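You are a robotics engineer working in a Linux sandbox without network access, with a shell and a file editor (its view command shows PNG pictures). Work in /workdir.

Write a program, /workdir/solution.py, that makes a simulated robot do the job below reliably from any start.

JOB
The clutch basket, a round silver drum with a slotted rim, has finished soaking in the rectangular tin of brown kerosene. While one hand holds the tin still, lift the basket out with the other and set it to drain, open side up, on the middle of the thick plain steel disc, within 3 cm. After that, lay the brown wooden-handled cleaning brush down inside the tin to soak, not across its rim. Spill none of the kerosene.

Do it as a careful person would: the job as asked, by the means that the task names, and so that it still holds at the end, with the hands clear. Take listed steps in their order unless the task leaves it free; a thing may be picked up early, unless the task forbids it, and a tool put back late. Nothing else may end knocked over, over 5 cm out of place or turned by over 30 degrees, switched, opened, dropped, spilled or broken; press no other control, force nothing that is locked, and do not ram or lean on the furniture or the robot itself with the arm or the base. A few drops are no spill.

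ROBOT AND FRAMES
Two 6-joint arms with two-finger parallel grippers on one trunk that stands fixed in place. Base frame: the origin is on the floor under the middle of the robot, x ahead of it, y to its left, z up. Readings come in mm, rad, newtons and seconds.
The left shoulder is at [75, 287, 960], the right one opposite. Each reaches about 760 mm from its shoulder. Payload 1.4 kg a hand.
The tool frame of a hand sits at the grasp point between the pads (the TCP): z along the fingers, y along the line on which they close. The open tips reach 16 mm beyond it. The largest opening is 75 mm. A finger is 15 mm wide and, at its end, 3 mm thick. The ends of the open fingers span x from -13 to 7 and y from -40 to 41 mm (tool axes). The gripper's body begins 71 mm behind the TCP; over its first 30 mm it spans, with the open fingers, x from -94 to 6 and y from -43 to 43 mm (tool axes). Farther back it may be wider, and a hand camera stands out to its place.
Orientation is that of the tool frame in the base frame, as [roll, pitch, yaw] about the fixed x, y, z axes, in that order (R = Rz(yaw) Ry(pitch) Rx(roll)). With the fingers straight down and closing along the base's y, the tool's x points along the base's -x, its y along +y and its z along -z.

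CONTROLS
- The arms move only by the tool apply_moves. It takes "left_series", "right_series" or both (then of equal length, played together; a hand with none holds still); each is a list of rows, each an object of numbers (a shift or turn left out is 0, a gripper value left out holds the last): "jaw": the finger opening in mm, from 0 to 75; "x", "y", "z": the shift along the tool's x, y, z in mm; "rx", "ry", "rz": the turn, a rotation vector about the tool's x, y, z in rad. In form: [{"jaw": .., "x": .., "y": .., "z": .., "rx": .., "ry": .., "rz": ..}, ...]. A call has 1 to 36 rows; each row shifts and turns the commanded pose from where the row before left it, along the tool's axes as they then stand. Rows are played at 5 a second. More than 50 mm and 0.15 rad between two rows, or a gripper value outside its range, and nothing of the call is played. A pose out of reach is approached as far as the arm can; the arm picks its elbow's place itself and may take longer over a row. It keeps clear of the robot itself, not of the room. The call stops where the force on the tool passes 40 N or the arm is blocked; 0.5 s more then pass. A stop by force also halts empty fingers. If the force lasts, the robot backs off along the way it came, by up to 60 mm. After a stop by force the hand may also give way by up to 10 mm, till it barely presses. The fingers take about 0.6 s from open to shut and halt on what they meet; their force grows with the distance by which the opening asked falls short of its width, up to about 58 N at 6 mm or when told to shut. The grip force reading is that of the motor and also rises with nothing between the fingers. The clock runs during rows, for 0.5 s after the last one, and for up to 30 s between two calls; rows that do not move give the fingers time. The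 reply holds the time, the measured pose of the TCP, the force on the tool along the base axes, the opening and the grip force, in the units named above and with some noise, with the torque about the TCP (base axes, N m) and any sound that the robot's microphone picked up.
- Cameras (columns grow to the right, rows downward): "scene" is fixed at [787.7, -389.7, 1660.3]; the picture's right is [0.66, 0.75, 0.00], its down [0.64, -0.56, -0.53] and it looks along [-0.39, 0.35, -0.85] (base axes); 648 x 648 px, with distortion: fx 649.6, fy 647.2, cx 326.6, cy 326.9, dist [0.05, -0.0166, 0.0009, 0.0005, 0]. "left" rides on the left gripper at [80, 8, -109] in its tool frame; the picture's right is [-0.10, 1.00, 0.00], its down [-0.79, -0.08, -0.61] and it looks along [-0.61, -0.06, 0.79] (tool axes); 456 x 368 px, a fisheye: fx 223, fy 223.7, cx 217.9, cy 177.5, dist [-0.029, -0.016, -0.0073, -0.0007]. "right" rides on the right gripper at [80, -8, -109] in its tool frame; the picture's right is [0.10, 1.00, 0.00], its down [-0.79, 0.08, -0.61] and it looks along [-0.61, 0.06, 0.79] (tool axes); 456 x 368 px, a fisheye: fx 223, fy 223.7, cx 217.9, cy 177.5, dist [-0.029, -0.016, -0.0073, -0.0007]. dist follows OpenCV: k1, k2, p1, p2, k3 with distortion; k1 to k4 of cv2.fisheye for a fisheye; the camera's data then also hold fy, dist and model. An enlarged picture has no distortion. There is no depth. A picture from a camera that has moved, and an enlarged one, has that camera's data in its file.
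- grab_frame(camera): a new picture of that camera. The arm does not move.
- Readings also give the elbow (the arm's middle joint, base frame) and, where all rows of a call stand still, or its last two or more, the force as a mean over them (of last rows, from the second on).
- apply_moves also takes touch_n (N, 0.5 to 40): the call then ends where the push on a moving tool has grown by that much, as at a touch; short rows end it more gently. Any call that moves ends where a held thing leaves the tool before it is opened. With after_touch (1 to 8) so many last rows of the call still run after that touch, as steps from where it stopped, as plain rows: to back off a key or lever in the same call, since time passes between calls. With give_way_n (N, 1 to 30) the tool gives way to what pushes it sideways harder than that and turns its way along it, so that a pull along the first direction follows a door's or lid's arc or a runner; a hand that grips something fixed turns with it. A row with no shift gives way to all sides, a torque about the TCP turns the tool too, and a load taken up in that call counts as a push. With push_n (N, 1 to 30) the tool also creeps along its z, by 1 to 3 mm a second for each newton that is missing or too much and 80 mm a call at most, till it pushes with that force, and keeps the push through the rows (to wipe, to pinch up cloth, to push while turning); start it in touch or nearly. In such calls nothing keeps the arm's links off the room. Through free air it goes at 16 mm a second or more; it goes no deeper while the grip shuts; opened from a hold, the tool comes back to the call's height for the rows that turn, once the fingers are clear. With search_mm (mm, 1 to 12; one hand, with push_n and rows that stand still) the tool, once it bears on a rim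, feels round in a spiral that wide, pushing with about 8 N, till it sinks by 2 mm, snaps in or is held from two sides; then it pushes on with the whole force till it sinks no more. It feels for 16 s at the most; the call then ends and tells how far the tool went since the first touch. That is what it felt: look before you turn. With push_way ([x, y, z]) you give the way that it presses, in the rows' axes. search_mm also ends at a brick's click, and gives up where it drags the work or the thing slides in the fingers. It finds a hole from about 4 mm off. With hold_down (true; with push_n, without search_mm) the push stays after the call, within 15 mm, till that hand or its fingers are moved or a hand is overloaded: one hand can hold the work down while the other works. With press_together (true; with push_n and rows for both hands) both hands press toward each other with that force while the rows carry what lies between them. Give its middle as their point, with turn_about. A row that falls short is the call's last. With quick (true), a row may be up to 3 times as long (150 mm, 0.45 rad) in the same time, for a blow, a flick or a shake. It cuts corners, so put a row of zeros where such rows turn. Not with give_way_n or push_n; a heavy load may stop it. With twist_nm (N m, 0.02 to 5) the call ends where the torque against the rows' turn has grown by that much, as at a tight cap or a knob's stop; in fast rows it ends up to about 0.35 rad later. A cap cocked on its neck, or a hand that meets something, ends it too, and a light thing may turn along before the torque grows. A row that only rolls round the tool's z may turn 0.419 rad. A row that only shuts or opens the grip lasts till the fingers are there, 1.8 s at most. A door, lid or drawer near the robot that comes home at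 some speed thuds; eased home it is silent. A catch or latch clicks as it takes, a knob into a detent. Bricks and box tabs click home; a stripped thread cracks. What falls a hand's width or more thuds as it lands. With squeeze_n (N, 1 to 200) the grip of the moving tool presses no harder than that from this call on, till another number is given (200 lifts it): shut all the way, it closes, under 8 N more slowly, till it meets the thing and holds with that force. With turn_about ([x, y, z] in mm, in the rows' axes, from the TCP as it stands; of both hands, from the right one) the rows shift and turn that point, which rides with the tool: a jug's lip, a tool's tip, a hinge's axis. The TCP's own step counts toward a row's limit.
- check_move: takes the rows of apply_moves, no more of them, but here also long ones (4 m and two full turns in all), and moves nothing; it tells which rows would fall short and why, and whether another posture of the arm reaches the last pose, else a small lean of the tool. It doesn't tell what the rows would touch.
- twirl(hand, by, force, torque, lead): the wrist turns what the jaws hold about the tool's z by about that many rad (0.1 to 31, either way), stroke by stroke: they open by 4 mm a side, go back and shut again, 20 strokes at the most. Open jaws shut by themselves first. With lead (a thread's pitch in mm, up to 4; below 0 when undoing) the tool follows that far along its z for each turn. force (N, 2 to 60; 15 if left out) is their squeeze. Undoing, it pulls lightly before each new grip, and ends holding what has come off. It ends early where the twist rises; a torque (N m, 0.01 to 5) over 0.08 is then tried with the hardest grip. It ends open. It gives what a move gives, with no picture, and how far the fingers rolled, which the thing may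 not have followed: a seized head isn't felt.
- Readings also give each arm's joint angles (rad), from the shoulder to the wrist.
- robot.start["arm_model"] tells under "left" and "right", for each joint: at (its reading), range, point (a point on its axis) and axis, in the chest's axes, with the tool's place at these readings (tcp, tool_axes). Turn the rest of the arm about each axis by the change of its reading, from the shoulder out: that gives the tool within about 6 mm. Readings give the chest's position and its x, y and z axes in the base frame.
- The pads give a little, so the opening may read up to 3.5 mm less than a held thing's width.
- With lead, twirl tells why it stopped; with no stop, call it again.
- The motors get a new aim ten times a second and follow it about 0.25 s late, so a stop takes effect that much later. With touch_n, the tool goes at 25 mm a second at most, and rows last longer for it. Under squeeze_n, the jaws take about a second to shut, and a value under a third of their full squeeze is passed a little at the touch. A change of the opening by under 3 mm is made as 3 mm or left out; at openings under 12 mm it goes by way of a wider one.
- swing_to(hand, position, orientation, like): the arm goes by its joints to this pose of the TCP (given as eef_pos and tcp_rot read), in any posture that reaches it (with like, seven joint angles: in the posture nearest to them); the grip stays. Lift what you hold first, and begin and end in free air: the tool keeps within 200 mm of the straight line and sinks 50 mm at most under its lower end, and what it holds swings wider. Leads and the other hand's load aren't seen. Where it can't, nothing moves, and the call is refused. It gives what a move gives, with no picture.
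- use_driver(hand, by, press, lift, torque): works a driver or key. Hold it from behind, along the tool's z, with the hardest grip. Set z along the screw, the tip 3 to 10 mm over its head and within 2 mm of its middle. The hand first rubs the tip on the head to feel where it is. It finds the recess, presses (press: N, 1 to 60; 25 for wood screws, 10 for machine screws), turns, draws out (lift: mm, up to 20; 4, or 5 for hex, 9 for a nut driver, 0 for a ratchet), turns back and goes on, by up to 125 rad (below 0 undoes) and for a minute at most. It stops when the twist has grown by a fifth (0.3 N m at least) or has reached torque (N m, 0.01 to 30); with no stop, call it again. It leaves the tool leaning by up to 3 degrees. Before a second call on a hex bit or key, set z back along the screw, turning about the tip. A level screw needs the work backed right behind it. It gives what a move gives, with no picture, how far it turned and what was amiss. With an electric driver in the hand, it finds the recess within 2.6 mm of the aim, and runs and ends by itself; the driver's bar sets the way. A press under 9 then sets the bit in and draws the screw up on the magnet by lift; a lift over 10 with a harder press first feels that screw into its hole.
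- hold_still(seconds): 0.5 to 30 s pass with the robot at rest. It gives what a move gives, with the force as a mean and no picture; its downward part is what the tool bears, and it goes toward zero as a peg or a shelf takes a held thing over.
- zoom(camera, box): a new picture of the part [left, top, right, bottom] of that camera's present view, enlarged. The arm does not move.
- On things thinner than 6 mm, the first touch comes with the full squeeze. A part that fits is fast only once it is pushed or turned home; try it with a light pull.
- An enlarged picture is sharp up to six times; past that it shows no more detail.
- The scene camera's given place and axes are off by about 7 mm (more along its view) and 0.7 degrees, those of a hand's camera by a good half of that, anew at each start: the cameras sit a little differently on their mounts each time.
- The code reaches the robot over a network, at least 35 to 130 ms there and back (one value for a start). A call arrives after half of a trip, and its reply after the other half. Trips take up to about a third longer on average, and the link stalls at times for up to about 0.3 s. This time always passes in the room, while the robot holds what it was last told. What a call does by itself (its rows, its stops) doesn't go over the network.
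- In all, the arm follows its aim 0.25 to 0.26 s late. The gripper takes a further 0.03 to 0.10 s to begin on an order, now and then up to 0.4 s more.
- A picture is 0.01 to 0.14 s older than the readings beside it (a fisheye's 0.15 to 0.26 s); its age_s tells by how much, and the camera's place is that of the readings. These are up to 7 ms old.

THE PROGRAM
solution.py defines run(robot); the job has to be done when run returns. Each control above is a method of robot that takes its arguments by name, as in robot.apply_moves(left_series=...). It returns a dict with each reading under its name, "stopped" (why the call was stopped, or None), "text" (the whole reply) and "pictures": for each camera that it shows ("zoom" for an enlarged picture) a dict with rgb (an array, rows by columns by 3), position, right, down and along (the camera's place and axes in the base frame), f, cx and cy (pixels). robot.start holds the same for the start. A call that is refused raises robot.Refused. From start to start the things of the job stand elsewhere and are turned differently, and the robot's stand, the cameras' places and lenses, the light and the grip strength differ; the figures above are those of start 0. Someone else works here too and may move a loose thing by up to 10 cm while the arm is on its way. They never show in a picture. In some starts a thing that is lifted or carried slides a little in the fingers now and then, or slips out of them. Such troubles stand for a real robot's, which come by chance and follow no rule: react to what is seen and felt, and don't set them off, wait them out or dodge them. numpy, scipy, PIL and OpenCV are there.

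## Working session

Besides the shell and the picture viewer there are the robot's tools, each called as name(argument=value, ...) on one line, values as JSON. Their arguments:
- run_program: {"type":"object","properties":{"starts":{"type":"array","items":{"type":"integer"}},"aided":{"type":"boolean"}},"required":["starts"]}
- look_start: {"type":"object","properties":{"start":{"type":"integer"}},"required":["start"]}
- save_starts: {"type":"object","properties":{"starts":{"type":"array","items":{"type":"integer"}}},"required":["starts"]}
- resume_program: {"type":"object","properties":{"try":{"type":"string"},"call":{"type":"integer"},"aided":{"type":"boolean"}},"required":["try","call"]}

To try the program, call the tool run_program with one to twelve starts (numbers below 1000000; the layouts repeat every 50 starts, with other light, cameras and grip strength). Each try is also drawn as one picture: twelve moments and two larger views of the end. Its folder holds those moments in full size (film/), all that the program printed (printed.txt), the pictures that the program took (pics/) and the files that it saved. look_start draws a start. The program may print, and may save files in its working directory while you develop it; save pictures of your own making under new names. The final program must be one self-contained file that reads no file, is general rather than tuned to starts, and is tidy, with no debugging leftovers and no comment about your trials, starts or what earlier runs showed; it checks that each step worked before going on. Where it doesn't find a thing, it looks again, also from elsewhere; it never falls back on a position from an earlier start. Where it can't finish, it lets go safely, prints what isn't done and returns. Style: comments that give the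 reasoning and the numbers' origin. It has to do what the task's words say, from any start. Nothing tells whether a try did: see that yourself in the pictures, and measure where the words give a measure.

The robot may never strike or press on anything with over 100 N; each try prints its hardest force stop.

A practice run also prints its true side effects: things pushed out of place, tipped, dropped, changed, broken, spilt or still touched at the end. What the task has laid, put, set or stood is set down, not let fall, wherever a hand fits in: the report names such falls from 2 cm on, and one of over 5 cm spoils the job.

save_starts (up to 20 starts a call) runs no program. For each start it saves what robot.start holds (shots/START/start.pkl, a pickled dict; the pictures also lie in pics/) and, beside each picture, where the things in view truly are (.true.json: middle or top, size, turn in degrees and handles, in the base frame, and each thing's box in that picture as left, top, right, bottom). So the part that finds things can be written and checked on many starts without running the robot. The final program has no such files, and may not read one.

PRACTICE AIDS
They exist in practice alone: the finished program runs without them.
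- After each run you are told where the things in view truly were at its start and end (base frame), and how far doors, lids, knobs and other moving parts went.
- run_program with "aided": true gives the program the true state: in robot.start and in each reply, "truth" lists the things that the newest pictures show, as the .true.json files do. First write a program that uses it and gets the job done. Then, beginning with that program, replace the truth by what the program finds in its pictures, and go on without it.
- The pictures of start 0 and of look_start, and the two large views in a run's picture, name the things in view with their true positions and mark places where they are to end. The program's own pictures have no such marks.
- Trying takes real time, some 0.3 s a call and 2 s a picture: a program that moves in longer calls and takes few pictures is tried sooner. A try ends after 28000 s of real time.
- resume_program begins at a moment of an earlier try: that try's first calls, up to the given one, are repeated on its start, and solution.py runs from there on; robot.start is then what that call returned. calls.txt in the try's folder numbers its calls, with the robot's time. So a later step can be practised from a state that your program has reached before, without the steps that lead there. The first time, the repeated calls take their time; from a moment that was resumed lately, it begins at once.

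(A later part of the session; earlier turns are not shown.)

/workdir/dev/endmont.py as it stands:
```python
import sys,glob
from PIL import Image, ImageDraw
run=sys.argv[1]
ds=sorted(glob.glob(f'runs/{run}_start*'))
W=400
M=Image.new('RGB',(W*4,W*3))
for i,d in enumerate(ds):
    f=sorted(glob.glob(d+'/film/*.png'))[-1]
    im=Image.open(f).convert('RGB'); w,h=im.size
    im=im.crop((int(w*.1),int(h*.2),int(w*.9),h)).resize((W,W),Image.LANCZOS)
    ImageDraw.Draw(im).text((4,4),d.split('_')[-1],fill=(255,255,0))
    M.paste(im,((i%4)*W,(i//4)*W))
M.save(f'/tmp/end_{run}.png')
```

```bash
cd /workdir && sed -n 930,1495p solution.py | head -c 29500
```

```text
def choose(hand, options, former=None, loyalty=0):
    """The first pose of the best option (merit, pose, later poses) that the hand can follow.

    Merits count like mm of room. A stretched arm costs up to 10, and each time that the hand
    was blocked at such a pose 3. The former choice gains by the loyalty, so that the hand does
    not waver between two that are about as good.
    """
    def rank(option):
        merit, pose = option[:2]
        same = loyalty and apart(pose, former) < 8 and angle(pose, former) < 4
        blocks = sum(apart(pose, other) < 25 and angle(pose, other) < 8 for other in hand.blocked)
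        return merit + loyalty * same - 3 * blocks
    best, best_merit = None, -np.inf
    eases = {}                          # many options share a pose, which is tried only once
    for merit, (_, first, *later) in sorted(((rank(option), option) for option in options),
                                            key=lambda ranked: -ranked[0]):
        if merit <= best_merit:
            break
        ease = 1.0
        for pose in (first, *later):
            if ease > 0 and id(pose) not in eases:
                eases[id(pose)] = hand.ease(pose)
                if pose is first and eases[id(pose)] > 0 and not hand.ease(hand.over(pose)):
                    eases[id(pose)] = 0.0
            ease = min(ease, eases.get(id(pose), 0.0))
        if ease > 0 and merit - 10 * (1 - ease) > best_merit:
            best, best_merit = first, merit - 10 * (1 - ease)
    if best is None:
        raise OutOfReach(f"the {hand.name} hand does not reach that far")
    return best


def wall_grasps(tin):
    """Pinches of the tin's left wall, 26 mm deep.

    Set 50 mm short of the wall's middle and tilted by about 37 degrees, the gripper's body
    stays 15 mm from the rising basket.
    """
    quarters = round(-heading(tin) / 90)
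    wall = tin @ turn(z=90 * quarters) @ shift(-50, TIN_HALF[(quarters + 1) % 2], -10)
    return [(-abs(tilt - 37), wall @ pointing(tilt), raised(wall, 50) @ pointing(tilt))
            for tilt in range(25, 50, 3)]


def tab_pinches(basket, tin):
    """Pinches of one tab of the rim, fingertips on the basket's floor.

    The basket is wider than the jaws open, so it hangs from one side and only a deep grip
    keeps it level. The less the hand is tilted, the better its camera sees into the tin.
    """
    options = []
    for tab, facing, tilt in itertools.product(TAB_ANGLES, (90, -90), range(26, 57, 3)):
        pose = (basket @ turn(z=tab) @ shift(np.mean(TAB_RADII), 0, -TAB_HEIGHT) @ turn(z=facing)
                @ standing(tilt))
        room = room_round(pose, TAB_OPENING, tin) if abs(azimuth(pose)) < 80 else 0
        if room > 2:
            # Room counts twice up to 8 mm, which is twice what the cameras get wrong.
            merit = min(room, 8) + min(room, 12) - 0.2 * lean(pose) - 0.03 * abs(azimuth(pose))
            options.append((merit, pose))
    return options


def basket_grasps(basket, disc, tin, other_tool):
    """Those pinches that pass the other hand, with a way to the disc."""
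    options, (*_, halfway, top) = [], way_out(basket, tin, -6)
    for merit, pose in tab_pinches(basket, tin):
        held = inverse(pose) @ basket
        above, lifted = shift(*35 * basket[:3, 2]) @ pose, halfway @ inverse(held)
        room = min(room_between(tool, other_tool) for tool in (pose, lifted, raised(pose, 100)))
        if room > 20:
            merit += min(room - 60, 0)      # the robot itself may stop wrists that come nearer
            # The scene camera may have seen the disc up to 25 mm too near.
            for farther in (0, 25):
                ends = disc_placings(top @ inverse(held), held, shift(farther) @ disc, tin)
                options += [(merit + farther / 5, pose, above, lifted, *end) for _, *end in ends]
    return options


def way_out(basket, tin, aside):
    """Poses that take the basket up, level and clear of everything.

    In the tin it rises so far left of the middle, but ends a little to the right of it, 18 mm
    from the other gripper's body. The first steps are short: the arm sags as it takes the
    weight and has to learn it.
    """
    end = levelled(basket)
    end[2, 3] = CLEAR_Z + 6
    way = [between(basket, end, part) for part in (0.1, 0.25, 0.5, 0.75, 1)]
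    if beside_tin(tin, basket[:3, 3])[0] < 0:
        for pose, part, y in zip(way, (0.2, 0.5, 1, 1, 1), 4 * [aside] + [min(aside, -2)]):
            pose[:2, 3] += part * (tin[:2, 3] + (-2, y) - basket[:2, 3])
    return way


def disc_placings(tool, held, disc, tin):
    """Tool poses that stand the held basket on the middle of the disc, the less turned the better.

    The soft wrist swings 5 mm forward as the disc takes the weight, so they lie that far back.
    """
    on_disc = shift(*disc[:3, 3]) @ turn(z=heading(tool @ held)) @ shift(z=BASKET_HEIGHT)
    options = []
    for yaw in range(-60, 61, 20):
        pose = on_disc @ turn(z=yaw) @ inverse(held)
        pose = shift(*-5 * radial(azimuth(pose))) @ pose
        if room_round(pose, TAB_OPENING, tin) > 10:
            options.append((-0.2 * abs(yaw), pose, raised(pose, 50)))
    return options


def tin_placings(held, tin):
    """Ways into the tin for the held brush, the roomier the better; each begins at its entry.

    The brush (204 mm) goes into the tin (166 x 205 mm inside) only near a diagonal. It is held
    head down and ends with its bristles 6 mm from a corner's walls and 3 mm over the floor.
    The hand's camera has to see the tin: tilted by over 40 degrees it would look past it, and
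    a brush that points back at it would hide it.
    """
    if held[0, 0] > 0:
        return []
    inside, underside = TIN_HALF - 1.3, BRUSH_OUTLINE - (0, 0, BRUSH_HEIGHT)
    options = []
    for yaw, mirror, end in itertools.product((55, 58, 61), (1, -1), (0, 180)):
        slope = turn(z=end + mirror * yaw) @ turn(y=BRUSH_DIP)
        corner, outline = np.sign(slope[:2, 0]), place(slope, underside)
        toward_corner = outline[:, :2] * corner
        berth = shift(*corner * (inside - 6 - toward_corner.max(0)),
                      TIN_FLOOR + 3 - TIN_HEIGHT - outline[:, 2].min())
        pose = tin @ berth @ slope @ inverse(held)
        room = room_round(pose, TIN_OPENING, tin)
        if room > 1 and abs(azimuth(pose)) < 100 and lean(pose) < 40:
            handle_gap = (2 * inside - 6 - np.ptp(toward_corner, axis=0)).min()
            entry = shift(*-way_in(pose @ held).sum(0)) @ pose
            options.append((min(room, 8) + 0.7 * handle_gap, entry, raised(entry, 55), pose))
    return options


def way_in(brush):
    """The three shifts that take the dipped brush from its entry into its berth.

    It enters well short of the corner, where only its head is below the rim. Going forward
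    then takes the handle's end over the near wall, so each end has all of the slack in turn.
    The bristles may have met the corner by then and would jam there, so it draws back a little.
    """
    along = radial(heading(brush))
    return np.array([28 * along, -5 * along, (0, 0, -49)])


def bench_placings(held, tin):
    """Tool poses that lay the brush down left of the tin, turned for a grasp that fits into it.

    That is 480 mm ahead, where the wrist turns farthest either way. All rank below the tin.
    """
    options = []
    for y, yaw in itertools.product((260, 330), range(-115, -30, 15)):
        pose = shift(480, tin[1, 3] + y, BENCH_Z + BRUSH_HEIGHT) @ turn(z=yaw) @ inverse(held)
        room = room_round(pose, HANDLE_OPENING, tin)
        if abs(azimuth(pose)) < 120 and room > 0:
            options.append((-0.1 * abs(yaw + 55) - 0.02 * y + 2 * min(room - 15, 0), pose))
    return options


def handle_grasps(brush, tin):
    """Grasps across the brush's handle, with a way into the tin or else to a better place.

    Only a hand that faces along the brush, with the right tilt, gets down into the tin. The
    hand may come at the handle askew where it must: the closing jaws turn the light brush.
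    """
    options, tilts = [], (8, 14, 20, 26, 31, 36, 41, 47)
    for x, facing, tilt in itertools.product((-30, -40, -50, -20), (0, 180), tilts):
        spot, tool = shift(x, 0, -BRUSH_HEIGHT), turn(z=facing) @ standing(tilt)
        held = inverse(spot @ tool)
        ends = tin_placings(held, tin) + bench_placings(held, tin)
        for skew in (0, -15, 15, -30, 30, -40, 40):
            pose = brush @ spot @ turn(z=skew) @ tool
            swings_free = skew == 0 or tin_gap(tin, place(pose @ held, BRUSH_OUTLINE)).min() > 15
            if (abs(azimuth(pose)) < 120 and swings_free
                    and room_round(pose, HANDLE_OPENING, tin) > 4):
                # The handle is widest at -30 mm, and the camera sees the brush best at 26 degrees.
                merit = -0.015 * skew ** 2 - 0.05 * abs(x + 30) - 0.007 * (tilt - 26) ** 2
                merit += 0.4 * min(room_to_tub(pose, HANDLE_OPENING, tin), 35)
                options += [(merit + end_merit, pose, *end) for end_merit, *end in ends]
    return options


# -------------------------------------------------------------------------------- the job

class Job:
    """The left hand holds the tin and lays the brush in; the right hand moves the basket."""

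    def __init__(self, robot):
        self.robot = robot
        self.left, self.right = Hand(robot, "left"), Hand(robot, "right")
        self.tin, self.basket, self.disc, self.brush = job_things()

    # Looking

    def picture(self, camera):
        return self.robot.grab_frame(camera=camera)["pictures"][camera]

    def view(self, hand, picture):
        """The view of a hand's camera, less what the thing in its fingers hides."""
        view = View(picture, hand)
        if hand.carried:
            view.hide(place(hand.pose @ hand.held, hand.carried.bulk))
        return view

    def spot(self, thing, view, area):
        if thing is not self.tin:
            return thing.spot(view, area, self.tin.pose)
        drained = self.basket.pose is not None and not self.at_tin(self.basket)
        thing.shape = tin_shape(KEROSENE_DEPTH - drained * KEROSENE_DROP)
        return thing.spot(view, area, None)

    def at_tin(self, thing):
        return beside_tin(self.tin.pose, thing.pose[:3, 3])[0] < 0

    def recognise(self, hand, thing, picture):
        """Seek a thing up to 130 mm from where it was last seen: someone may have moved it."""
        view, area = self.view(hand, picture), around(thing.pose, 130)
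        sighting = self.spot(thing, view, area)
        if thing is self.tin and sighting.merit < 0.55 and view.doubt is not hand.FIRST_DOUBT:
            # A middling fit can have one side on a wrong edge, handed on from look to look.
            view.doubt = hand.FIRST_DOUBT
            afresh = self.spot(thing, view, area)
            if afresh.merit > 0.6:          # with that much freedom, wrong fits reach 0.57
                sighting = afresh
        if sighting.merit > thing.sure:
            hand.correct(sighting.tool)
            thing.pose = sighting.pose
        return sighting.merit > thing.sure

    def glance(self, hand, thing):
        """Whether a thing is seen in a new picture; with it, the hand's own error is seen."""
        picture = self.picture(hand.name)
        if hand.carried:
            self.see_held(hand, picture)
        if thing is not self.tin and self.at_tin(thing):
            self.recognise(hand, self.tin, picture)     # its wide rim shows that error best
        return self.recognise(hand, thing, picture)

    def look(self, hand, thing):
        """See a thing anew from close by, else from farther back and from the hand's own side.

        A held basket hides what lies ahead of the camera, so then it is the other way round.
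        """
        here, shifts = hand.pose, np.array([(70, 0), (30, 110)])
        seen = self.glance(hand, thing)
        for back, aside in -0.6 * shifts if hand.carried is self.basket else shifts:
            away = shift(*-back * radial(azimuth(here))) @ shift(0, hand.side * aside, 40)
            other = hand.over(away @ hand.over(here))
            if not seen and hand.ease(other):
                hand.doubt = 0.7 * hand.FIRST_DOUBT
                hand.travel(other, within=np.inf)
                seen = self.glance(hand, thing)
        thing.lost = not seen
        if thing.lost:
            raise Trouble(f"the {thing.name} is not where it was seen")
        if apart(hand.pose, here) > 25:
            hand.travel(here)

    def see_held(self, hand, picture):
        """Measure how the carried thing lies: it can slide along the pads and swivel on them."""
        def fit_at(along, swivel=0):
            lying = hand.pose @ turn(y=swivel) @ hand.held @ shift(along)
            return fit(view, hand.carried.shape, lying, spread(), self.tin.pose, 40)
        view, axes = View(picture, hand), hand.pose[:3, :3]
        view.doubt = block_diag(axes, axes) * [5, 3, 5, *np.radians([1.5, 4, 1.5])]
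        sighting, sure = fit_at(0), 0.25        # low, as the fingers hide half of it
        if hand.carried is self.brush:
            # A swivel is mostly along the line of sight: a wide one has to be tried out.
            swivelled = best_of(fit_at(0, swivel) for swivel in (-9, 9))
            if swivelled.merit > sighting.merit + 0.03:
                sighting = swivelled
            if sighting.merit < sure:
                sighting = best_of(map(fit_at, range(-45, 46, 15)))     # anywhere along its handle
        if sighting.merit > sure:
            hand.held = inverse(sighting.tool) @ sighting.pose

    def survey(self, hand):
        """Views of the bench: from the scene camera, then with the hand at other places."""
        yield View(self.picture("scene"))
        for x, y, z in ((470, 350, 930), (450, 100, 930), (330, 330, 1000), (330, 100, 1000)):
            hand.travel(shift(x, hand.side * y, z) @ pointing(5), within=np.inf)
            yield self.view(hand, self.picture(hand.name))
            yield View(self.picture("scene"))

    def need(self, hand, *things):
        """Look all over the bench for those things that are not yet found, or lost."""
        for thing in things:
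            if thing.lost:
                sightings = (self.spot(thing, view, WORK_AREA) for view in self.survey(hand))
                seen = next((seen for seen in sightings if seen.merit > thing.sure), None)
                if seen is None:
                    raise Missing(f"the {thing.name} is nowhere to be seen")
                thing.pose, thing.lost = seen.pose, False

    # Moving

    def come_over(self, hand, thing, plan):
        """Come down toward a planned pose at a thing, looking at each stage; returns the pose.

        Each look gives a new plan. If that differs by much, the hand starts again from above.
        """
        goal, stage = choose(hand, plan()), 0
        for looks in range(1, 9):
            viewpoints, before = hand.viewpoints(goal), thing.pose
            try:
                hand.travel(viewpoints[stage])
            except Trouble:
                hand.blocked.append(goal)
                raise
            self.look(hand, thing)
            former, moved_along = goal, thing.pose @ inverse(before) @ goal
            goal = choose(hand, plan(), moved_along, loyalty=3 * looks)
            stage = 0 if apart(goal, former) > 15 or angle(goal, former) > 8 else stage + 1
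            if stage == len(viewpoints):
                return goal
        raise Trouble(f"the {thing.name} is seen somewhere else at each look")

    def pick(self, hand, thing, grasp, widest, feel):
        """Grip just above what the fingertips feel under them: the height seen is 4 mm unsure.

        Both things are held far from their middle, so it takes the full squeeze.
        """
        up, thing.handled = thing.pose[:3, 2], True
        if lean(thing.pose) > 10:
            hand.lower(shift(*35 * up) @ grasp)
        hand.lower(shift(*6 * up) @ grasp)
        if feel:
            grasp = raised(grasp, hand.touch_down(grasp) + 1)
        hand.step_to(grasp, 40)
        hand.grip(200, widest)
        hand.carried, hand.held = thing, inverse(hand.pose) @ thing.pose
        hand.way_back = [grasp]

    def let_go(self, hand, opening):
        """Open, and draw back to see how the thing has come to rest."""
        thing = hand.carried
        thing.pose = hand.pose @ hand.held
        hand.release(opening)
        hand.move(raised(hand.pose, 40), 60)        # straight up while among walls or tabs
        hand.move(hand.over(hand.pose), 80, within=5)
        self.look(hand, thing)

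    def set_down(self, hand, goal, opening):
        hand.lower(raised(goal, 30))
        with contextlib.suppress(Trouble):      # what has slid down in the fingers touches early
            hand.lower(raised(goal, 10))
        hand.touch_down(goal)
        self.let_go(hand, opening)

    def put_back(self, hand):
        """Return the carried thing by the way that it was lifted."""
        hand.travel(hand.way_back[0])
        for pose in hand.way_back[1:-1]:
            hand.lower(pose)
        self.set_down(hand, hand.way_back[-1], TAB_OPENING)

    # The basket

    def hold_tin(self):
        hand = self.left
        self.need(hand, self.tin)
        hand.jaws(WALL_OPENING)
        grasp = self.come_over(hand, self.tin, lambda: wall_grasps(self.tin.pose))
        hand.lower(grasp)
        hand.grip(20, widest=9)             # 20 N hold the thin wall without bending it
        return True

    def basket_on_disc(self):
        basket, disc = self.basket.pose, self.disc.pose
        # 20 mm, as 10 of the 30 mm allowed are kept for what the cameras get wrong.
        return apart(basket, disc) < 20 and abs(basket[2, 3] - disc[2, 3] - BASKET_HEIGHT) < 8

    def centre_basket(self):
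        """A basket that has fallen against the right wall leaves no room for a finger there.

        The left hand slides it back by its free side.
        """
        hand, basket = self.left, self.basket
        self.leave_tin()
        self.need(hand, basket)
        hand.jaws(TAB_OPENING)
        grasp = self.come_over(hand, basket, lambda: tab_pinches(basket.pose, self.tin.pose))
        self.pick(hand, basket, grasp, widest=10, feel=lean(basket.pose) < 10)
        with contextlib.suppress(Trouble):      # however far it gets, it stays in the tin
            hand.move(shift(*self.tin.pose[:2, 3] - basket.pose[:2, 3]) @ grasp, 30, within=5)
        self.let_go(hand, TAB_OPENING)
        return apart(basket.pose, self.tin.pose) < 15

    def lift_basket(self):
        hand, basket = self.right, self.basket
        self.need(hand, self.disc, basket)
        if self.at_tin(basket) and not self.left.shut:
            self.achieve(self.left, self.hold_tin, tries=4)
        hand.jaws(TAB_OPENING)
        try:
            grasp = self.come_over(hand, basket, lambda: basket_grasps(
                basket.pose, self.disc.pose, self.tin.pose, self.left.pose))
        except OutOfReach:
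            if not self.at_tin(basket) or apart(basket.pose, self.tin.pose) < 10:
                raise
            self.clear(hand)
            self.achieve(self.left, self.centre_basket, tries=3)
            return
        if self.basket_on_disc():
            return
        # A basket that leans after a fall would slide away under a touch.
        self.pick(hand, basket, grasp, widest=10, feel=lean(basket.pose) < 10)
        # Held by one side, it would swing 30 mm toward the hand if it fell, and a blow on the
        # wall slops the kerosene over. So it keeps as far left as reach and room allow.
        for aside in (10, 5, 0, -6):
            *way, top = [pose @ inverse(hand.held)
                         for pose in way_out(basket.pose, self.tin.pose, aside)]
            if hand.ease(way[-1]) > 0.3 and room_between(way[2], self.left.pose) > 35:
                break
        for pose in (*way, hand.over(top, 0)):
            hand.move(pose, 60, within=4 if pose[2, 3] < CLEAR_Z - 10 else 8)
            hand.way_back.insert(0, pose)
        if self.at_tin(basket):
            self.robot.hold_still(seconds=2)        # the kerosene runs off into the tin

    def drain_basket(self):
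        hand, disc = self.right, self.disc
        if not hand.carried:
            self.lift_basket()
        if hand.carried:
            self.need(hand, disc)
            goal = self.come_over(hand, disc, lambda: disc_placings(
                hand.pose, hand.held, disc.pose, self.tin.pose))
            self.set_down(hand, goal, TAB_OPENING)
            # The basket hides a disc that is right under it. One that was moved at the last
            # moment shows beside it, and is within 50 mm if it still bears the basket.
            view = View(self.picture(hand.name), hand)
            view.hide(place(self.basket.pose, self.basket.bulk))
            sighting = self.spot(disc, view, around(self.basket.pose, 50))
            if sighting.merit > disc.sure:
                disc.pose = sighting.pose
        return self.basket_on_disc()

    def leave_tin(self):
        hand = self.left
        hand.release(WALL_OPENING)
        hand.move(hand.over(hand.pose), 80, within=5)
        hand.anchor()
        self.need(hand, self.tin)
        self.look(hand, self.tin)
        return True

    # The brush

    def brush_in_tin(self):
        """Whether both ends of the brush are inside the walls and well below the rim."""
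        ends = place(self.brush.pose, [(HANDLE_PROFILE[0, 0], 0, 0), (FERRULE_PROFILE[1, 0], 0, 0)])
        level, height = beside_tin(self.tin.pose, ends)
        return level.max() < 10 and height.max() < -15

    def lift_brush(self):
        hand, brush = self.left, self.brush
        hand.jaws(HANDLE_OPENING)
        grasp = self.come_over(hand, brush, lambda: handle_grasps(brush.pose, self.tin.pose))
        if self.brush_in_tin():
            return
        self.pick(hand, brush, grasp, widest=32, feel=brush.pose[2, 3] < BENCH_Z + 20)
        # The jaws have turned the handle straight and drawn it into their middle.
        skew = (azimuth(hand.pose) - heading(brush.pose) + 90) % 180 - 90
        gripped = shift(inverse(hand.held)[0, 3])
        hand.held = hand.held @ gripped @ turn(z=skew) @ inverse(gripped)
        hand.held[1, 3] = 0
        hand.move(hand.over(hand.way_back[0]), 80, within=5)
        hand.way_back.insert(0, hand.pose)
        self.see_held(hand, self.picture(hand.name))

    def lay_brush(self):
        """Into the tin; if this grasp does not allow that, onto the bench to be taken anew."""
        hand, tin = self.left, self.tin
        try:
            entry = self.come_over(hand, tin, lambda: tin_placings(hand.held, tin.pose))
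        except OutOfReach:
            goal = choose(hand, bench_placings(hand.held, tin.pose))
            hand.travel(hand.over(goal))
            self.set_down(hand, goal, HANDLE_OPENING)
            return
        forward, back, down = way_in(entry @ hand.held)
        hand.lower(entry)
        hand.step_to(shift(*forward) @ entry, 30)
        came = forward * (difference(entry, hand.pose)[:3] @ forward) / (forward @ forward)
        hand.step_to(shift(*came + back) @ entry, 30)
        hand.lower(shift(*came + back + down) @ entry)
        self.let_go(hand, TIN_OPENING)

    def soak_brush(self):
        hand = self.left
        self.need(hand, self.tin)
        if not hand.carried:
            self.need(hand, self.brush)
            if not self.brush_in_tin():
                self.lift_brush()
        if hand.carried:
            self.lay_brush()
        return self.brush_in_tin()

    # Trying, and giving up

    def achieve(self, hand, step, tries):
        """Repeat a step till it reports its goal met; each try goes on from how things are."""
        reason = "it did not end where it should"
        for _ in range(tries):
            try:
                if step():
                    return
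            except Trouble as trouble:
                if isinstance(trouble, Missing) and str(trouble) == reason:
                    raise                   # two searches in a row have not found it
                reason = str(trouble)
                print(f"Trying again: {reason}")
                self.back_off(hand)
                if hand.carried and isinstance(trouble, OutOfReach):
                    with contextlib.suppress(Trouble):
                        self.put_back(hand)         # so that it can be grasped another way
        raise Trouble(reason)

    def back_off(self, hand):
        """Rise clear, keeping what is still carried. What has slipped out lies about below."""
        dropped = None if hand.grips() else hand.carried
        with contextlib.suppress(Trouble):
            if dropped:
                dropped.pose = hand.pose @ hand.held
                if self.at_tin(dropped) and dropped.pose[2, 3] > self.tin.pose[2, 3] + 20:
                    print(f"The {dropped.name} fell over the tin: kerosene may have been spilt.")
            if dropped or hand.shut and not hand.carried:
                hand.release(min(hand.opening + 25, 75))
            hand.move(hand.over(hand.pose), 80, within=8)
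            hand.anchor()
        if dropped:
            with contextlib.suppress(Trouble):
                self.look(hand, dropped)

    def clear(self, hand):
        """Put back what is still carried, let go, and take the hand out of the way."""
        with contextlib.suppress(Trouble):
            if hand.carried:
                self.put_back(hand)
        with contextlib.suppress(Trouble):
            if hand.shut:
                hand.release(WALL_OPENING)
            hand.travel(shift(300, hand.side * 220, 1010) @ pointing(15), within=np.inf)


def run(robot):
    job = Job(robot)
    left_to_do = "the basket is not on the disc and the brush is not in the tin"
    try:
        job.need(job.left, job.tin)
        with contextlib.suppress(Missing):  # it is best seen now, but is sought again in its turn
            job.need(job.left, job.brush)
        job.achieve(job.right, job.drain_basket, tries=18)
        left_to_do = "the brush is not in the tin"
        job.clear(job.right)
        job.achieve(job.left, job.leave_tin, tries=3)
        job.achieve(job.left, job.soak_brush, tries=18)
        print("Done: the basket drains on the disc and the brush soaks in the tin.")
    except Exception as trouble:            # whatever it is, the hands have to let go safely
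        print(f"Not done: {left_to_do} ({trouble}).")
        job.clear(job.right)
    job.clear(job.left)
```

run_program(starts=[400,403,407,411,414,418,421,425,428,432,436,439])

```text
start 400: the program ran to its end; ended at 271 s after 180 calls; force stops 0; side effects: none; picture: runs/053_start400/film.png
truly, at the start (base frame, mm): clutch basket middle [560.0, 20.0, 785.0], turned -90.0 degrees; kerosene wash tin middle [560.0, 20.0, 797.0], turned -90.0 degrees; steel anvil disc middle [532.0, -298.0, 773.0], turned -87.0 degrees; cleaning brush middle [501.0, 243.0, 767.0], turned 112.0 degrees
truly, at the end (base frame, mm): clutch basket middle [533.0, -294.0, 808.0], turned -93.0 degrees; kerosene wash tin middle [561.0, 18.0, 797.0], turned -90.0 degrees; steel anvil disc middle [532.0, -298.0, 773.0], turned -87.0 degrees; cleaning brush middle [542.0, 35.0, 780.0], turned -56.0 degrees
truly, parts that move: connecting rod turns from 0 (shut) to 360 (open) degrees: 0 at the start, 0 to 0 on the way, 0 at the end
Trying again: the left hand stopped short: stopped in row 8 (left hand): the held thing left the tool; the commanded pose is now the measured one
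Trying again: the left hand stopped short: stopped in row 8 (left hand): the held thing left the tool; the commanded pose is now the measured one
Done: the basket drains on the disc and the brush soaks in the tin.

start 403: the program ran to its end; ended at 220 s after 139 calls; force stops 0; side effects: none; picture: runs/053_start403/film.png
truly, at the start (base frame, mm): clutch basket middle [610.0, 70.0, 785.0], turned -90.0 degrees; kerosene wash tin middle [610.0, 70.0, 797.0], turned -90.0 degrees; steel anvil disc middle [605.0, -290.0, 773.0], turned 153.0 degrees; cleaning brush middle [489.0, 348.0, 767.0], turned -129.0 degrees
truly, at the end (base frame, mm): clutch basket middle [604.0, -286.0, 808.0], turned -94.0 degrees; kerosene wash tin middle [611.0, 70.0, 797.0], turned -90.0 degrees; steel anvil disc middle [605.0, -290.0, 773.0], turned 153.0 degrees; cleaning brush middle [595.0, 88.0, 780.0], turned -57.0 degrees
truly, parts that move: lower bearing ring turns from 0 (shut) to 360 (open) degrees: 0 at the start, 0 to 0 on the way, 0 at the end; connecting rod turns from 0 (shut) to 360 (open) degrees: 0 at the start, 0 to 0 on the way, 0 at the end
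Done: the basket drains on the disc and the brush soaks in the tin.

start 407: the program ran to its end; ended at 215 s after 151 calls; force stops 0; side effects: none; picture: runs/053_start407/film.png
truly, at the start (base frame, mm): clutch basket middle [510.0, 20.0, 785.0], turned -90.0 degrees; kerosene wash tin middle [510.0, 20.0, 797.0], turned -90.0 degrees; steel anvil disc middle [484.0, -268.0, 773.0], turned 126.0 degrees; cleaning brush middle [453.0, 389.0, 767.0], turned -71.0 degrees; gear shift shaft middle [689.0, -142.0, 766.0], turned -90.0 degrees
truly, at the end (base frame, mm): clutch basket middle [482.0, -267.0, 808.0], turned -89.0 degrees; kerosene wash tin middle [510.0, 19.0, 797.0], turned -90.0 degrees; steel anvil disc middle [484.0, -268.0, 773.0], turned 126.0 degrees; cleaning brush middle [497.0, 39.0, 780.0], turned -57.0 degrees
truly, parts that move: connecting rod turns from 0 (shut) to 360 (open) degrees: 0 at the start, 0 to 0 on the way, 0 at the end
Trying again: the right hand stopped short: stopped in row 4 (right hand): the held thing left the tool; the commanded pose is now the measured one
The basket fell over the tin: kerosene may have been spilt.
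Trying again: the left hand stopped short: stopped in row 8 (left hand): the held thing left the tool; the commanded pose is now the measured one
Done: the basket drains on the disc and the brush soaks in the tin.

start 411: the program ran to its end; ended at 202 s after 131 calls; force stops 0; side effects: none; picture: runs/053_start411/film.png
truly, at the start (base frame, mm): clutch basket middle [510.0, 70.0, 785.0], turned -90.0 degrees; kerosene wash tin middle [510.0, 70.0, 797.0], turned -90.0 degrees; steel anvil disc middle [560.0, -204.0, 773.0], turned -160.0 degrees; cleaning brush middle [499.0, 315.0, 767.0], turned -178.0 degrees
truly, at the end (base frame, mm): clutch basket middle [554.0, -204.0, 808.0], turned -91.0 degrees; kerosene wash tin middle [511.0, 69.0, 797.0], turned -90.0 degrees; steel anvil disc middle [560.0, -204.0, 773.0], turned -160.0 degrees; cleaning brush middle [495.0, 87.0, 780.0], turned -57.0 degrees
truly, parts that move: main bearing ring turns from 0 (shut) to 360 (open) degrees: 0 at the start, 0 to 0 on the way, 0 at the end; connecting rod turns from 0 (shut) to 360 (open) degrees: 0 at the start, 0 to 0 on the way, 0 at the end
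Done: the basket drains on the disc and the brush soaks in the tin.

start 414: the program ran to its end; ended at 226 s after 147 calls; force stops 0; side effects: none; picture: runs/053_start414/film.png
truly, at the start (base frame, mm): clutch basket middle [560.0, 20.0, 785.0], turned -90.0 degrees; kerosene wash tin middle [560.0, 20.0, 797.0], turned -90.0 degrees; steel anvil disc middle [522.0, -307.0, 773.0], turned 167.0 degrees; cleaning brush middle [601.0, 248.0, 767.0], turned 129.0 degrees
truly, at the end (base frame, mm): clutch basket middle [521.0, -307.0, 808.0], turned -92.0 degrees; kerosene wash tin middle [561.0, 19.0, 797.0], turned -90.0 degrees; steel anvil disc middle [522.0, -307.0, 773.0], turned 167.0 degrees; cleaning brush middle [543.0, 37.0, 780.0], turned -55.0 degrees
truly, parts that move: main bearing ring turns from 0 (shut) to 360 (open) degrees: 0 at the start, 0 to 0 on the way, 0 at the end; connecting rod turns from 0 (shut) to 360 (open) degrees: 0 at the start, 0 to 0 on the way, 0 at the end; lower bearing ring turns from 0 (shut) to 360 (open) degrees: 0 at the start, 0 to 0 on the way, 0 at the end
Done: the basket drains on the disc and the brush soaks in the tin.

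start 418: the program ran to its end; ended at 195 s after 134 calls; force stops 0; side effects: none; picture: runs/053_start418/film.png
truly, at the start (base frame, mm): clutch basket middle [560.0, -30.0, 785.0], turned -90.0 degrees; kerosene wash tin middle [560.0, -30.0, 797.0], turned -90.0 degrees; steel anvil disc middle [609.0, -303.0, 773.0], turned -31.0 degrees; cleaning brush middle [497.0, 360.0, 767.0], turned -106.0 degrees
truly, at the end (base frame, mm): clutch basket middle [610.0, -305.0, 808.0], turned -104.0 degrees; kerosene wash tin middle [562.0, -33.0, 797.0], turned -90.0 degrees; steel anvil disc middle [609.0, -303.0, 773.0], turned -31.0 degrees; cleaning brush middle [544.0, -13.0, 780.0], turned -56.0 degrees
truly, parts that move: main bearing ring turns from 0 (shut) to 360 (open) degrees: 0 at the start, 0 to 0 on the way, 0 at the end; connecting rod turns from 0 (shut) to 360 (open) degrees: 0 at the start, 0 to 0 on the way, 0 at the end
Trying again: the right hand stopped short: stopped in row 1 (right hand): the held thing left the tool; the commanded pose is now the measured one
Done: the basket drains on the disc and the brush soaks in the tin.

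start 421: the program ran to its end; ended at 209 s after 147 calls; force stops 0; side effects: none; picture: runs/053_start421/film.png
truly, at the start (base frame, mm): clutch basket middle [510.0, 20.0, 785.0], turned -90.0 degrees; kerosene wash tin middle [510.0, 20.0, 797.0], turned -90.0 degrees; steel anvil disc middle [379.0, -242.0, 773.0], turned 27.0 degrees; cleaning brush middle [378.0, 260.0, 767.0], turned -98.0 degrees
truly, at the end (base frame, mm): clutch basket middle [377.0, -238.0, 808.0], turned -92.0 degrees; kerosene wash tin middle [511.0, 19.0, 797.0], turned -90.0 degrees; steel anvil disc middle [379.0, -242.0, 773.0], turned 27.0 degrees; cleaning brush middle [494.0, 37.0, 780.0], turned -56.0 degrees
truly, parts that move: connecting rod turns from 0 (shut) to 360 (open) degrees: 0 at the start, 0 to 0 on the way, 0 at the end
Trying again: the right hand stopped short: stopped in row 3 (right hand): the held thing left the tool; the commanded pose is now the measured one
The basket fell over the tin: kerosene may have been spilt.
Trying again: the left hand stopped short: stopped in row 6 (left hand): the held thing left the tool; the commanded pose is now the measured one
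Done: the basket drains on the disc and the brush soaks in the tin.

start 425: the program ran to its end; ended at 167 s after 112 calls; force stops 0; side effects: none; picture: runs/053_start425/film.png
truly, at the start (base frame, mm): clutch basket middle [560.0, -30.0, 785.0], turned -90.0 degrees; kerosene wash tin middle [560.0, -30.0, 797.0], turned -90.0 degrees; steel anvil disc middle [646.0, -385.0, 773.0], turned -49.0 degrees; cleaning brush middle [578.0, 189.0, 767.0], turned 10.0 degrees
truly, at the end (base frame, mm): clutch basket middle [637.0, -383.0, 808.0], turned -91.0 degrees; kerosene wash tin middle [561.0, -30.0, 797.0], turned -90.0 degrees; steel anvil disc middle [646.0, -385.0, 773.0], turned -49.0 degrees; cleaning brush middle [544.0, -11.0, 780.0], turned -56.0 degrees
truly, parts that move: main bearing ring turns from 0 (shut) to 360 (open) degrees: 0 at the start, 0 to 0 on the way, 0 at the end; connecting rod turns from 0 (shut) to 360 (open) degrees: 0 at the start, 0 to 0 on the way, 0 at the end
Done: the basket drains on the disc and the brush soaks in the tin.

start 428: the program ran to its end; ended at 203 s after 133 calls; force stops 0; side effects: none; picture: runs/053_start428/film.png
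truly, at the start (base frame, mm): clutch basket middle [560.0, -30.0, 785.0], turned -90.0 degrees; kerosene wash tin middle [560.0, -30.0, 797.0], turned -90.0 degrees; steel anvil disc middle [484.0, -379.0, 773.0], turned -115.0 degrees; cleaning brush middle [603.0, 235.0, 767.0], turned -119.0 degrees
truly, at the end (base frame, mm): clutch basket middle [488.0, -382.0, 808.0], turned -100.0 degrees; kerosene wash tin middle [561.0, -30.0, 797.0], turned -90.0 degrees; steel anvil disc middle [484.0, -379.0, 773.0], turned -115.0 degrees; cleaning brush middle [546.0, -13.0, 780.0], turned -56.0 degrees
Done: the basket drains on the disc and the brush soaks in the tin.

start 432: the program ran to its end; ended at 203 s after 134 calls; force stops 0; side effects: none; picture: runs/053_start432/film.png
truly, at the start (base frame, mm): clutch basket middle [560.0, 20.0, 785.0], turned -90.0 degrees; kerosene wash tin middle [560.0, 20.0, 797.0], turned -90.0 degrees; steel anvil disc middle [456.0, -196.0, 773.0], turned -85.0 degrees; cleaning brush middle [459.0, 274.0, 767.0], turned 114.0 degrees
truly, at the end (base frame, mm): clutch basket middle [452.0, -196.0, 808.0], turned -90.0 degrees; kerosene wash tin middle [560.0, 20.0, 797.0], turned -90.0 degrees; steel anvil disc middle [456.0, -196.0, 773.0], turned -85.0 degrees; cleaning brush middle [545.0, 38.0, 780.0], turned -57.0 degrees
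Done: the basket drains on the disc and the brush soaks in the tin.

start 436: the program ran to its end; ended at 216 s after 137 calls; force stops 0; side effects: none; picture: runs/053_start436/film.png
truly, at the start (base frame, mm): clutch basket middle [560.0, 20.0, 785.0], turned -90.0 degrees; kerosene wash tin middle [560.0, 20.0, 797.0], turned -90.0 degrees; steel anvil disc middle [504.0, -277.0, 773.0], turned 80.0 degrees; cleaning brush middle [513.0, 302.0, 767.0], turned -179.0 degrees
truly, at the end (base frame, mm): clutch basket middle [498.0, -278.0, 808.0], turned -91.0 degrees; kerosene wash tin middle [561.0, 20.0, 797.0], turned -90.0 degrees; steel anvil disc middle [504.0, -277.0, 773.0], turned 80.0 degrees; cleaning brush middle [543.0, 37.0, 780.0], turned -55.0 degrees
Done: the basket drains on the disc and the brush soaks in the tin.

start 439: the program ran to its end; ended at 233 s after 155 calls; force stops 0; side effects: none; picture: runs/053_start439/film.png
truly, at the start (base frame, mm): clutch basket middle [560.0, 20.0, 785.0], turned -90.0 degrees; kerosene wash tin middle [560.0, 20.0, 797.0], turned -90.0 degrees; steel anvil disc middle [570.0, -286.0, 773.0], turned -99.0 degrees; cleaning brush middle [593.0, 325.0, 767.0], turned -161.0 degrees
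truly, at the end (base frame, mm): clutch basket middle [562.0, -286.0, 808.0], turned -93.0 degrees; kerosene wash tin middle [560.0, 19.0, 797.0], turned -90.0 degrees; steel anvil disc middle [570.0, -286.0, 773.0], turned -99.0 degrees; cleaning brush middle [545.0, 36.0, 780.0], turned -56.0 degrees
truly, parts that move: connecting rod turns from 0 (shut) to 360 (open) degrees: 0 at the start, 0 to 0 on the way, 0 at the end
Done: the basket drains on the disc and the brush soaks in the tin.
```

```bash
cd /workdir && python3 dev/endmont.py 053; cmp solution.py runs/052_start40/solution.py && cmp solution.py runs/053_start439/solution.py && echo same; for d in runs/052_start* runs/053_start*; do echo "$d basket_slips=$(grep -c 'right hand.*held thing left' $d/printed.txt) brush_slips=$(grep -c 'left hand.*held thing left' $d/printed.txt) $(tail -1 $d/printed.txt | cut -c1-5)"; done
```

```text
same
runs/052_start40 basket_slips=0 brush_slips=0 Done:
runs/052_start41 basket_slips=1 brush_slips=3 Done:
runs/052_start42 basket_slips=0 brush_slips=0 Done:
runs/052_start43 basket_slips=1 brush_slips=0 Done:
runs/052_start44 basket_slips=0 brush_slips=1 Done:
runs/052_start45 basket_slips=0 brush_slips=0 Done:
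runs/052_start46 basket_slips=0 brush_slips=0 Done:
runs/052_start47 basket_slips=0 brush_slips=0 Done:
runs/052_start48 basket_slips=0 brush_slips=0 Done:
runs/052_start49 basket_slips=0 brush_slips=0 Done:
runs/053_start400 basket_slips=0 brush_slips=2 Done:
runs/053_start403 basket_slips=0 brush_slips=0 Done:
runs/053_start407 basket_slips=1 brush_slips=1 Done:
runs/053_start411 basket_slips=0 brush_slips=0 Done:
runs/053_start414 basket_slips=0 brush_slips=0 Done:
runs/053_start418 basket_slips=1 brush_slips=0 Done:
runs/053_start421 basket_slips=1 brush_slips=1 Done:
runs/053_start425 basket_slips=0 brush_slips=0 Done:
runs/053_start428 basket_slips=0 brush_slips=0 Done:
runs/053_start432 basket_slips=0 brush_slips=0 Done:
runs/053_start436 basket_slips=0 brush_slips=0 Done:
runs/053_start439 basket_slips=0 brush_slips=0 Done:
```

View /tmp/end_053.png

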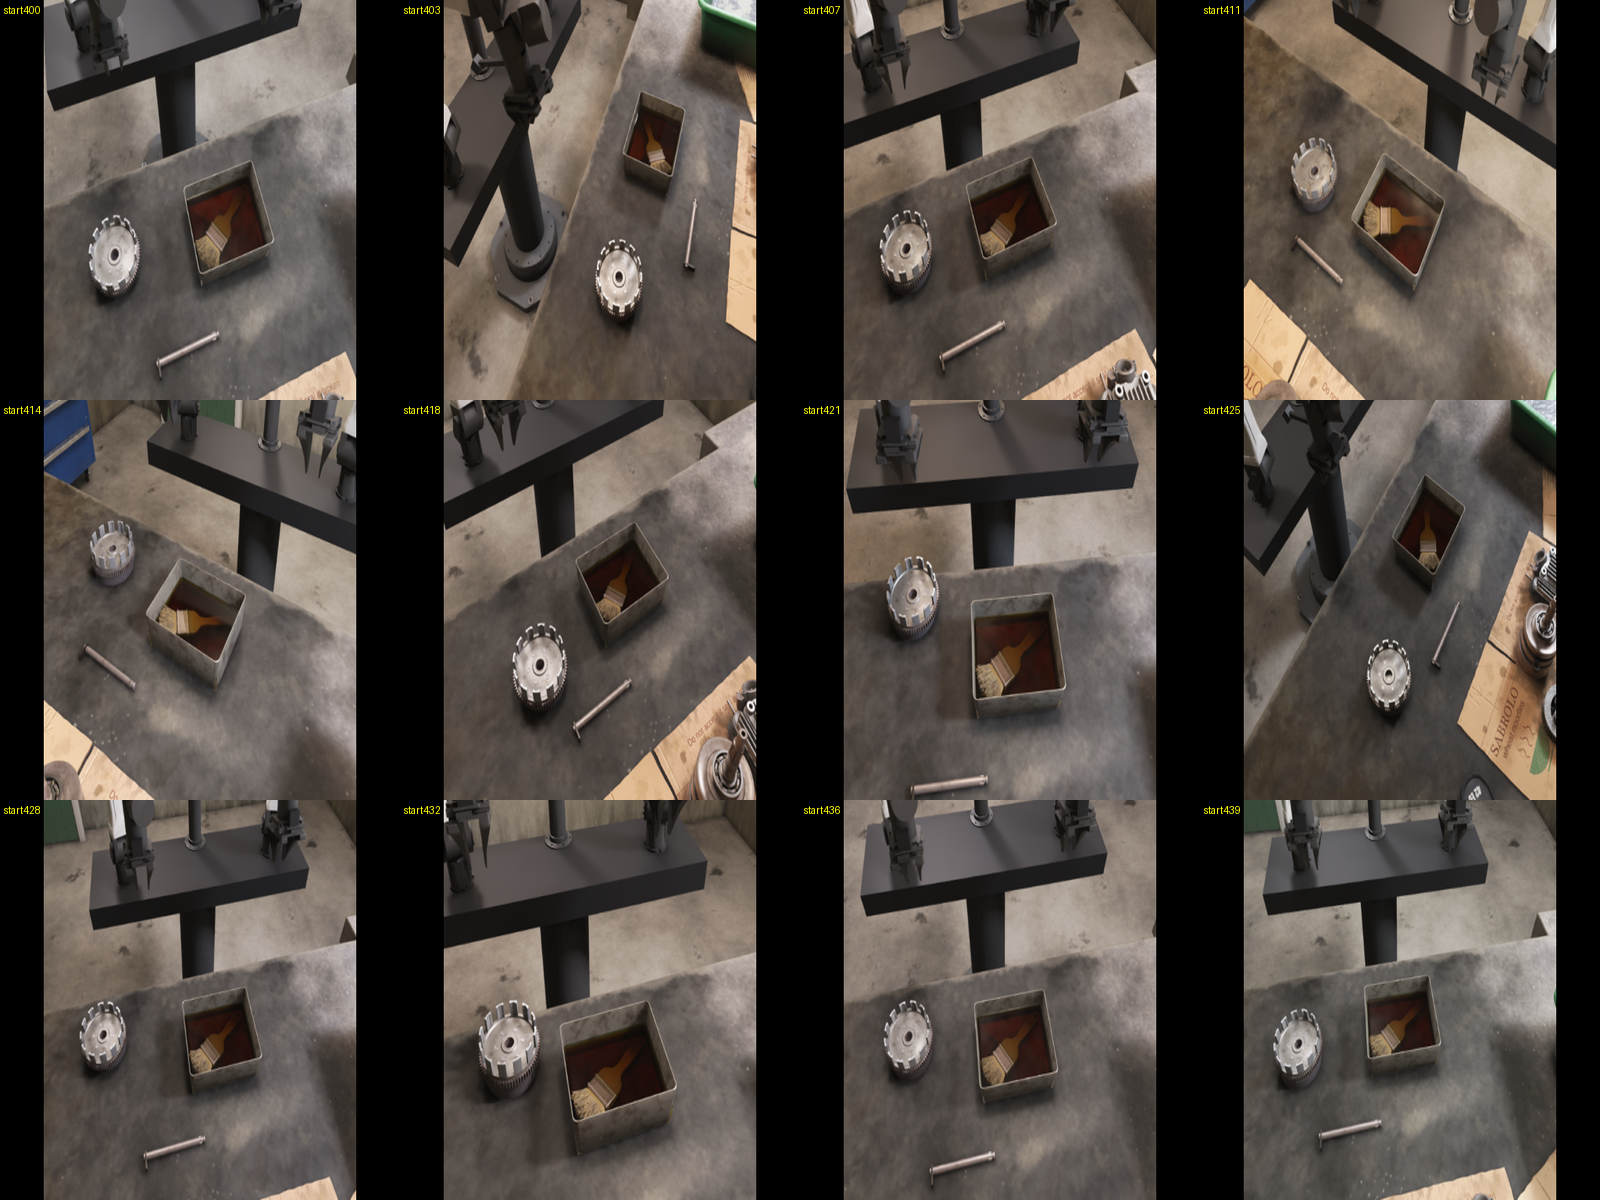

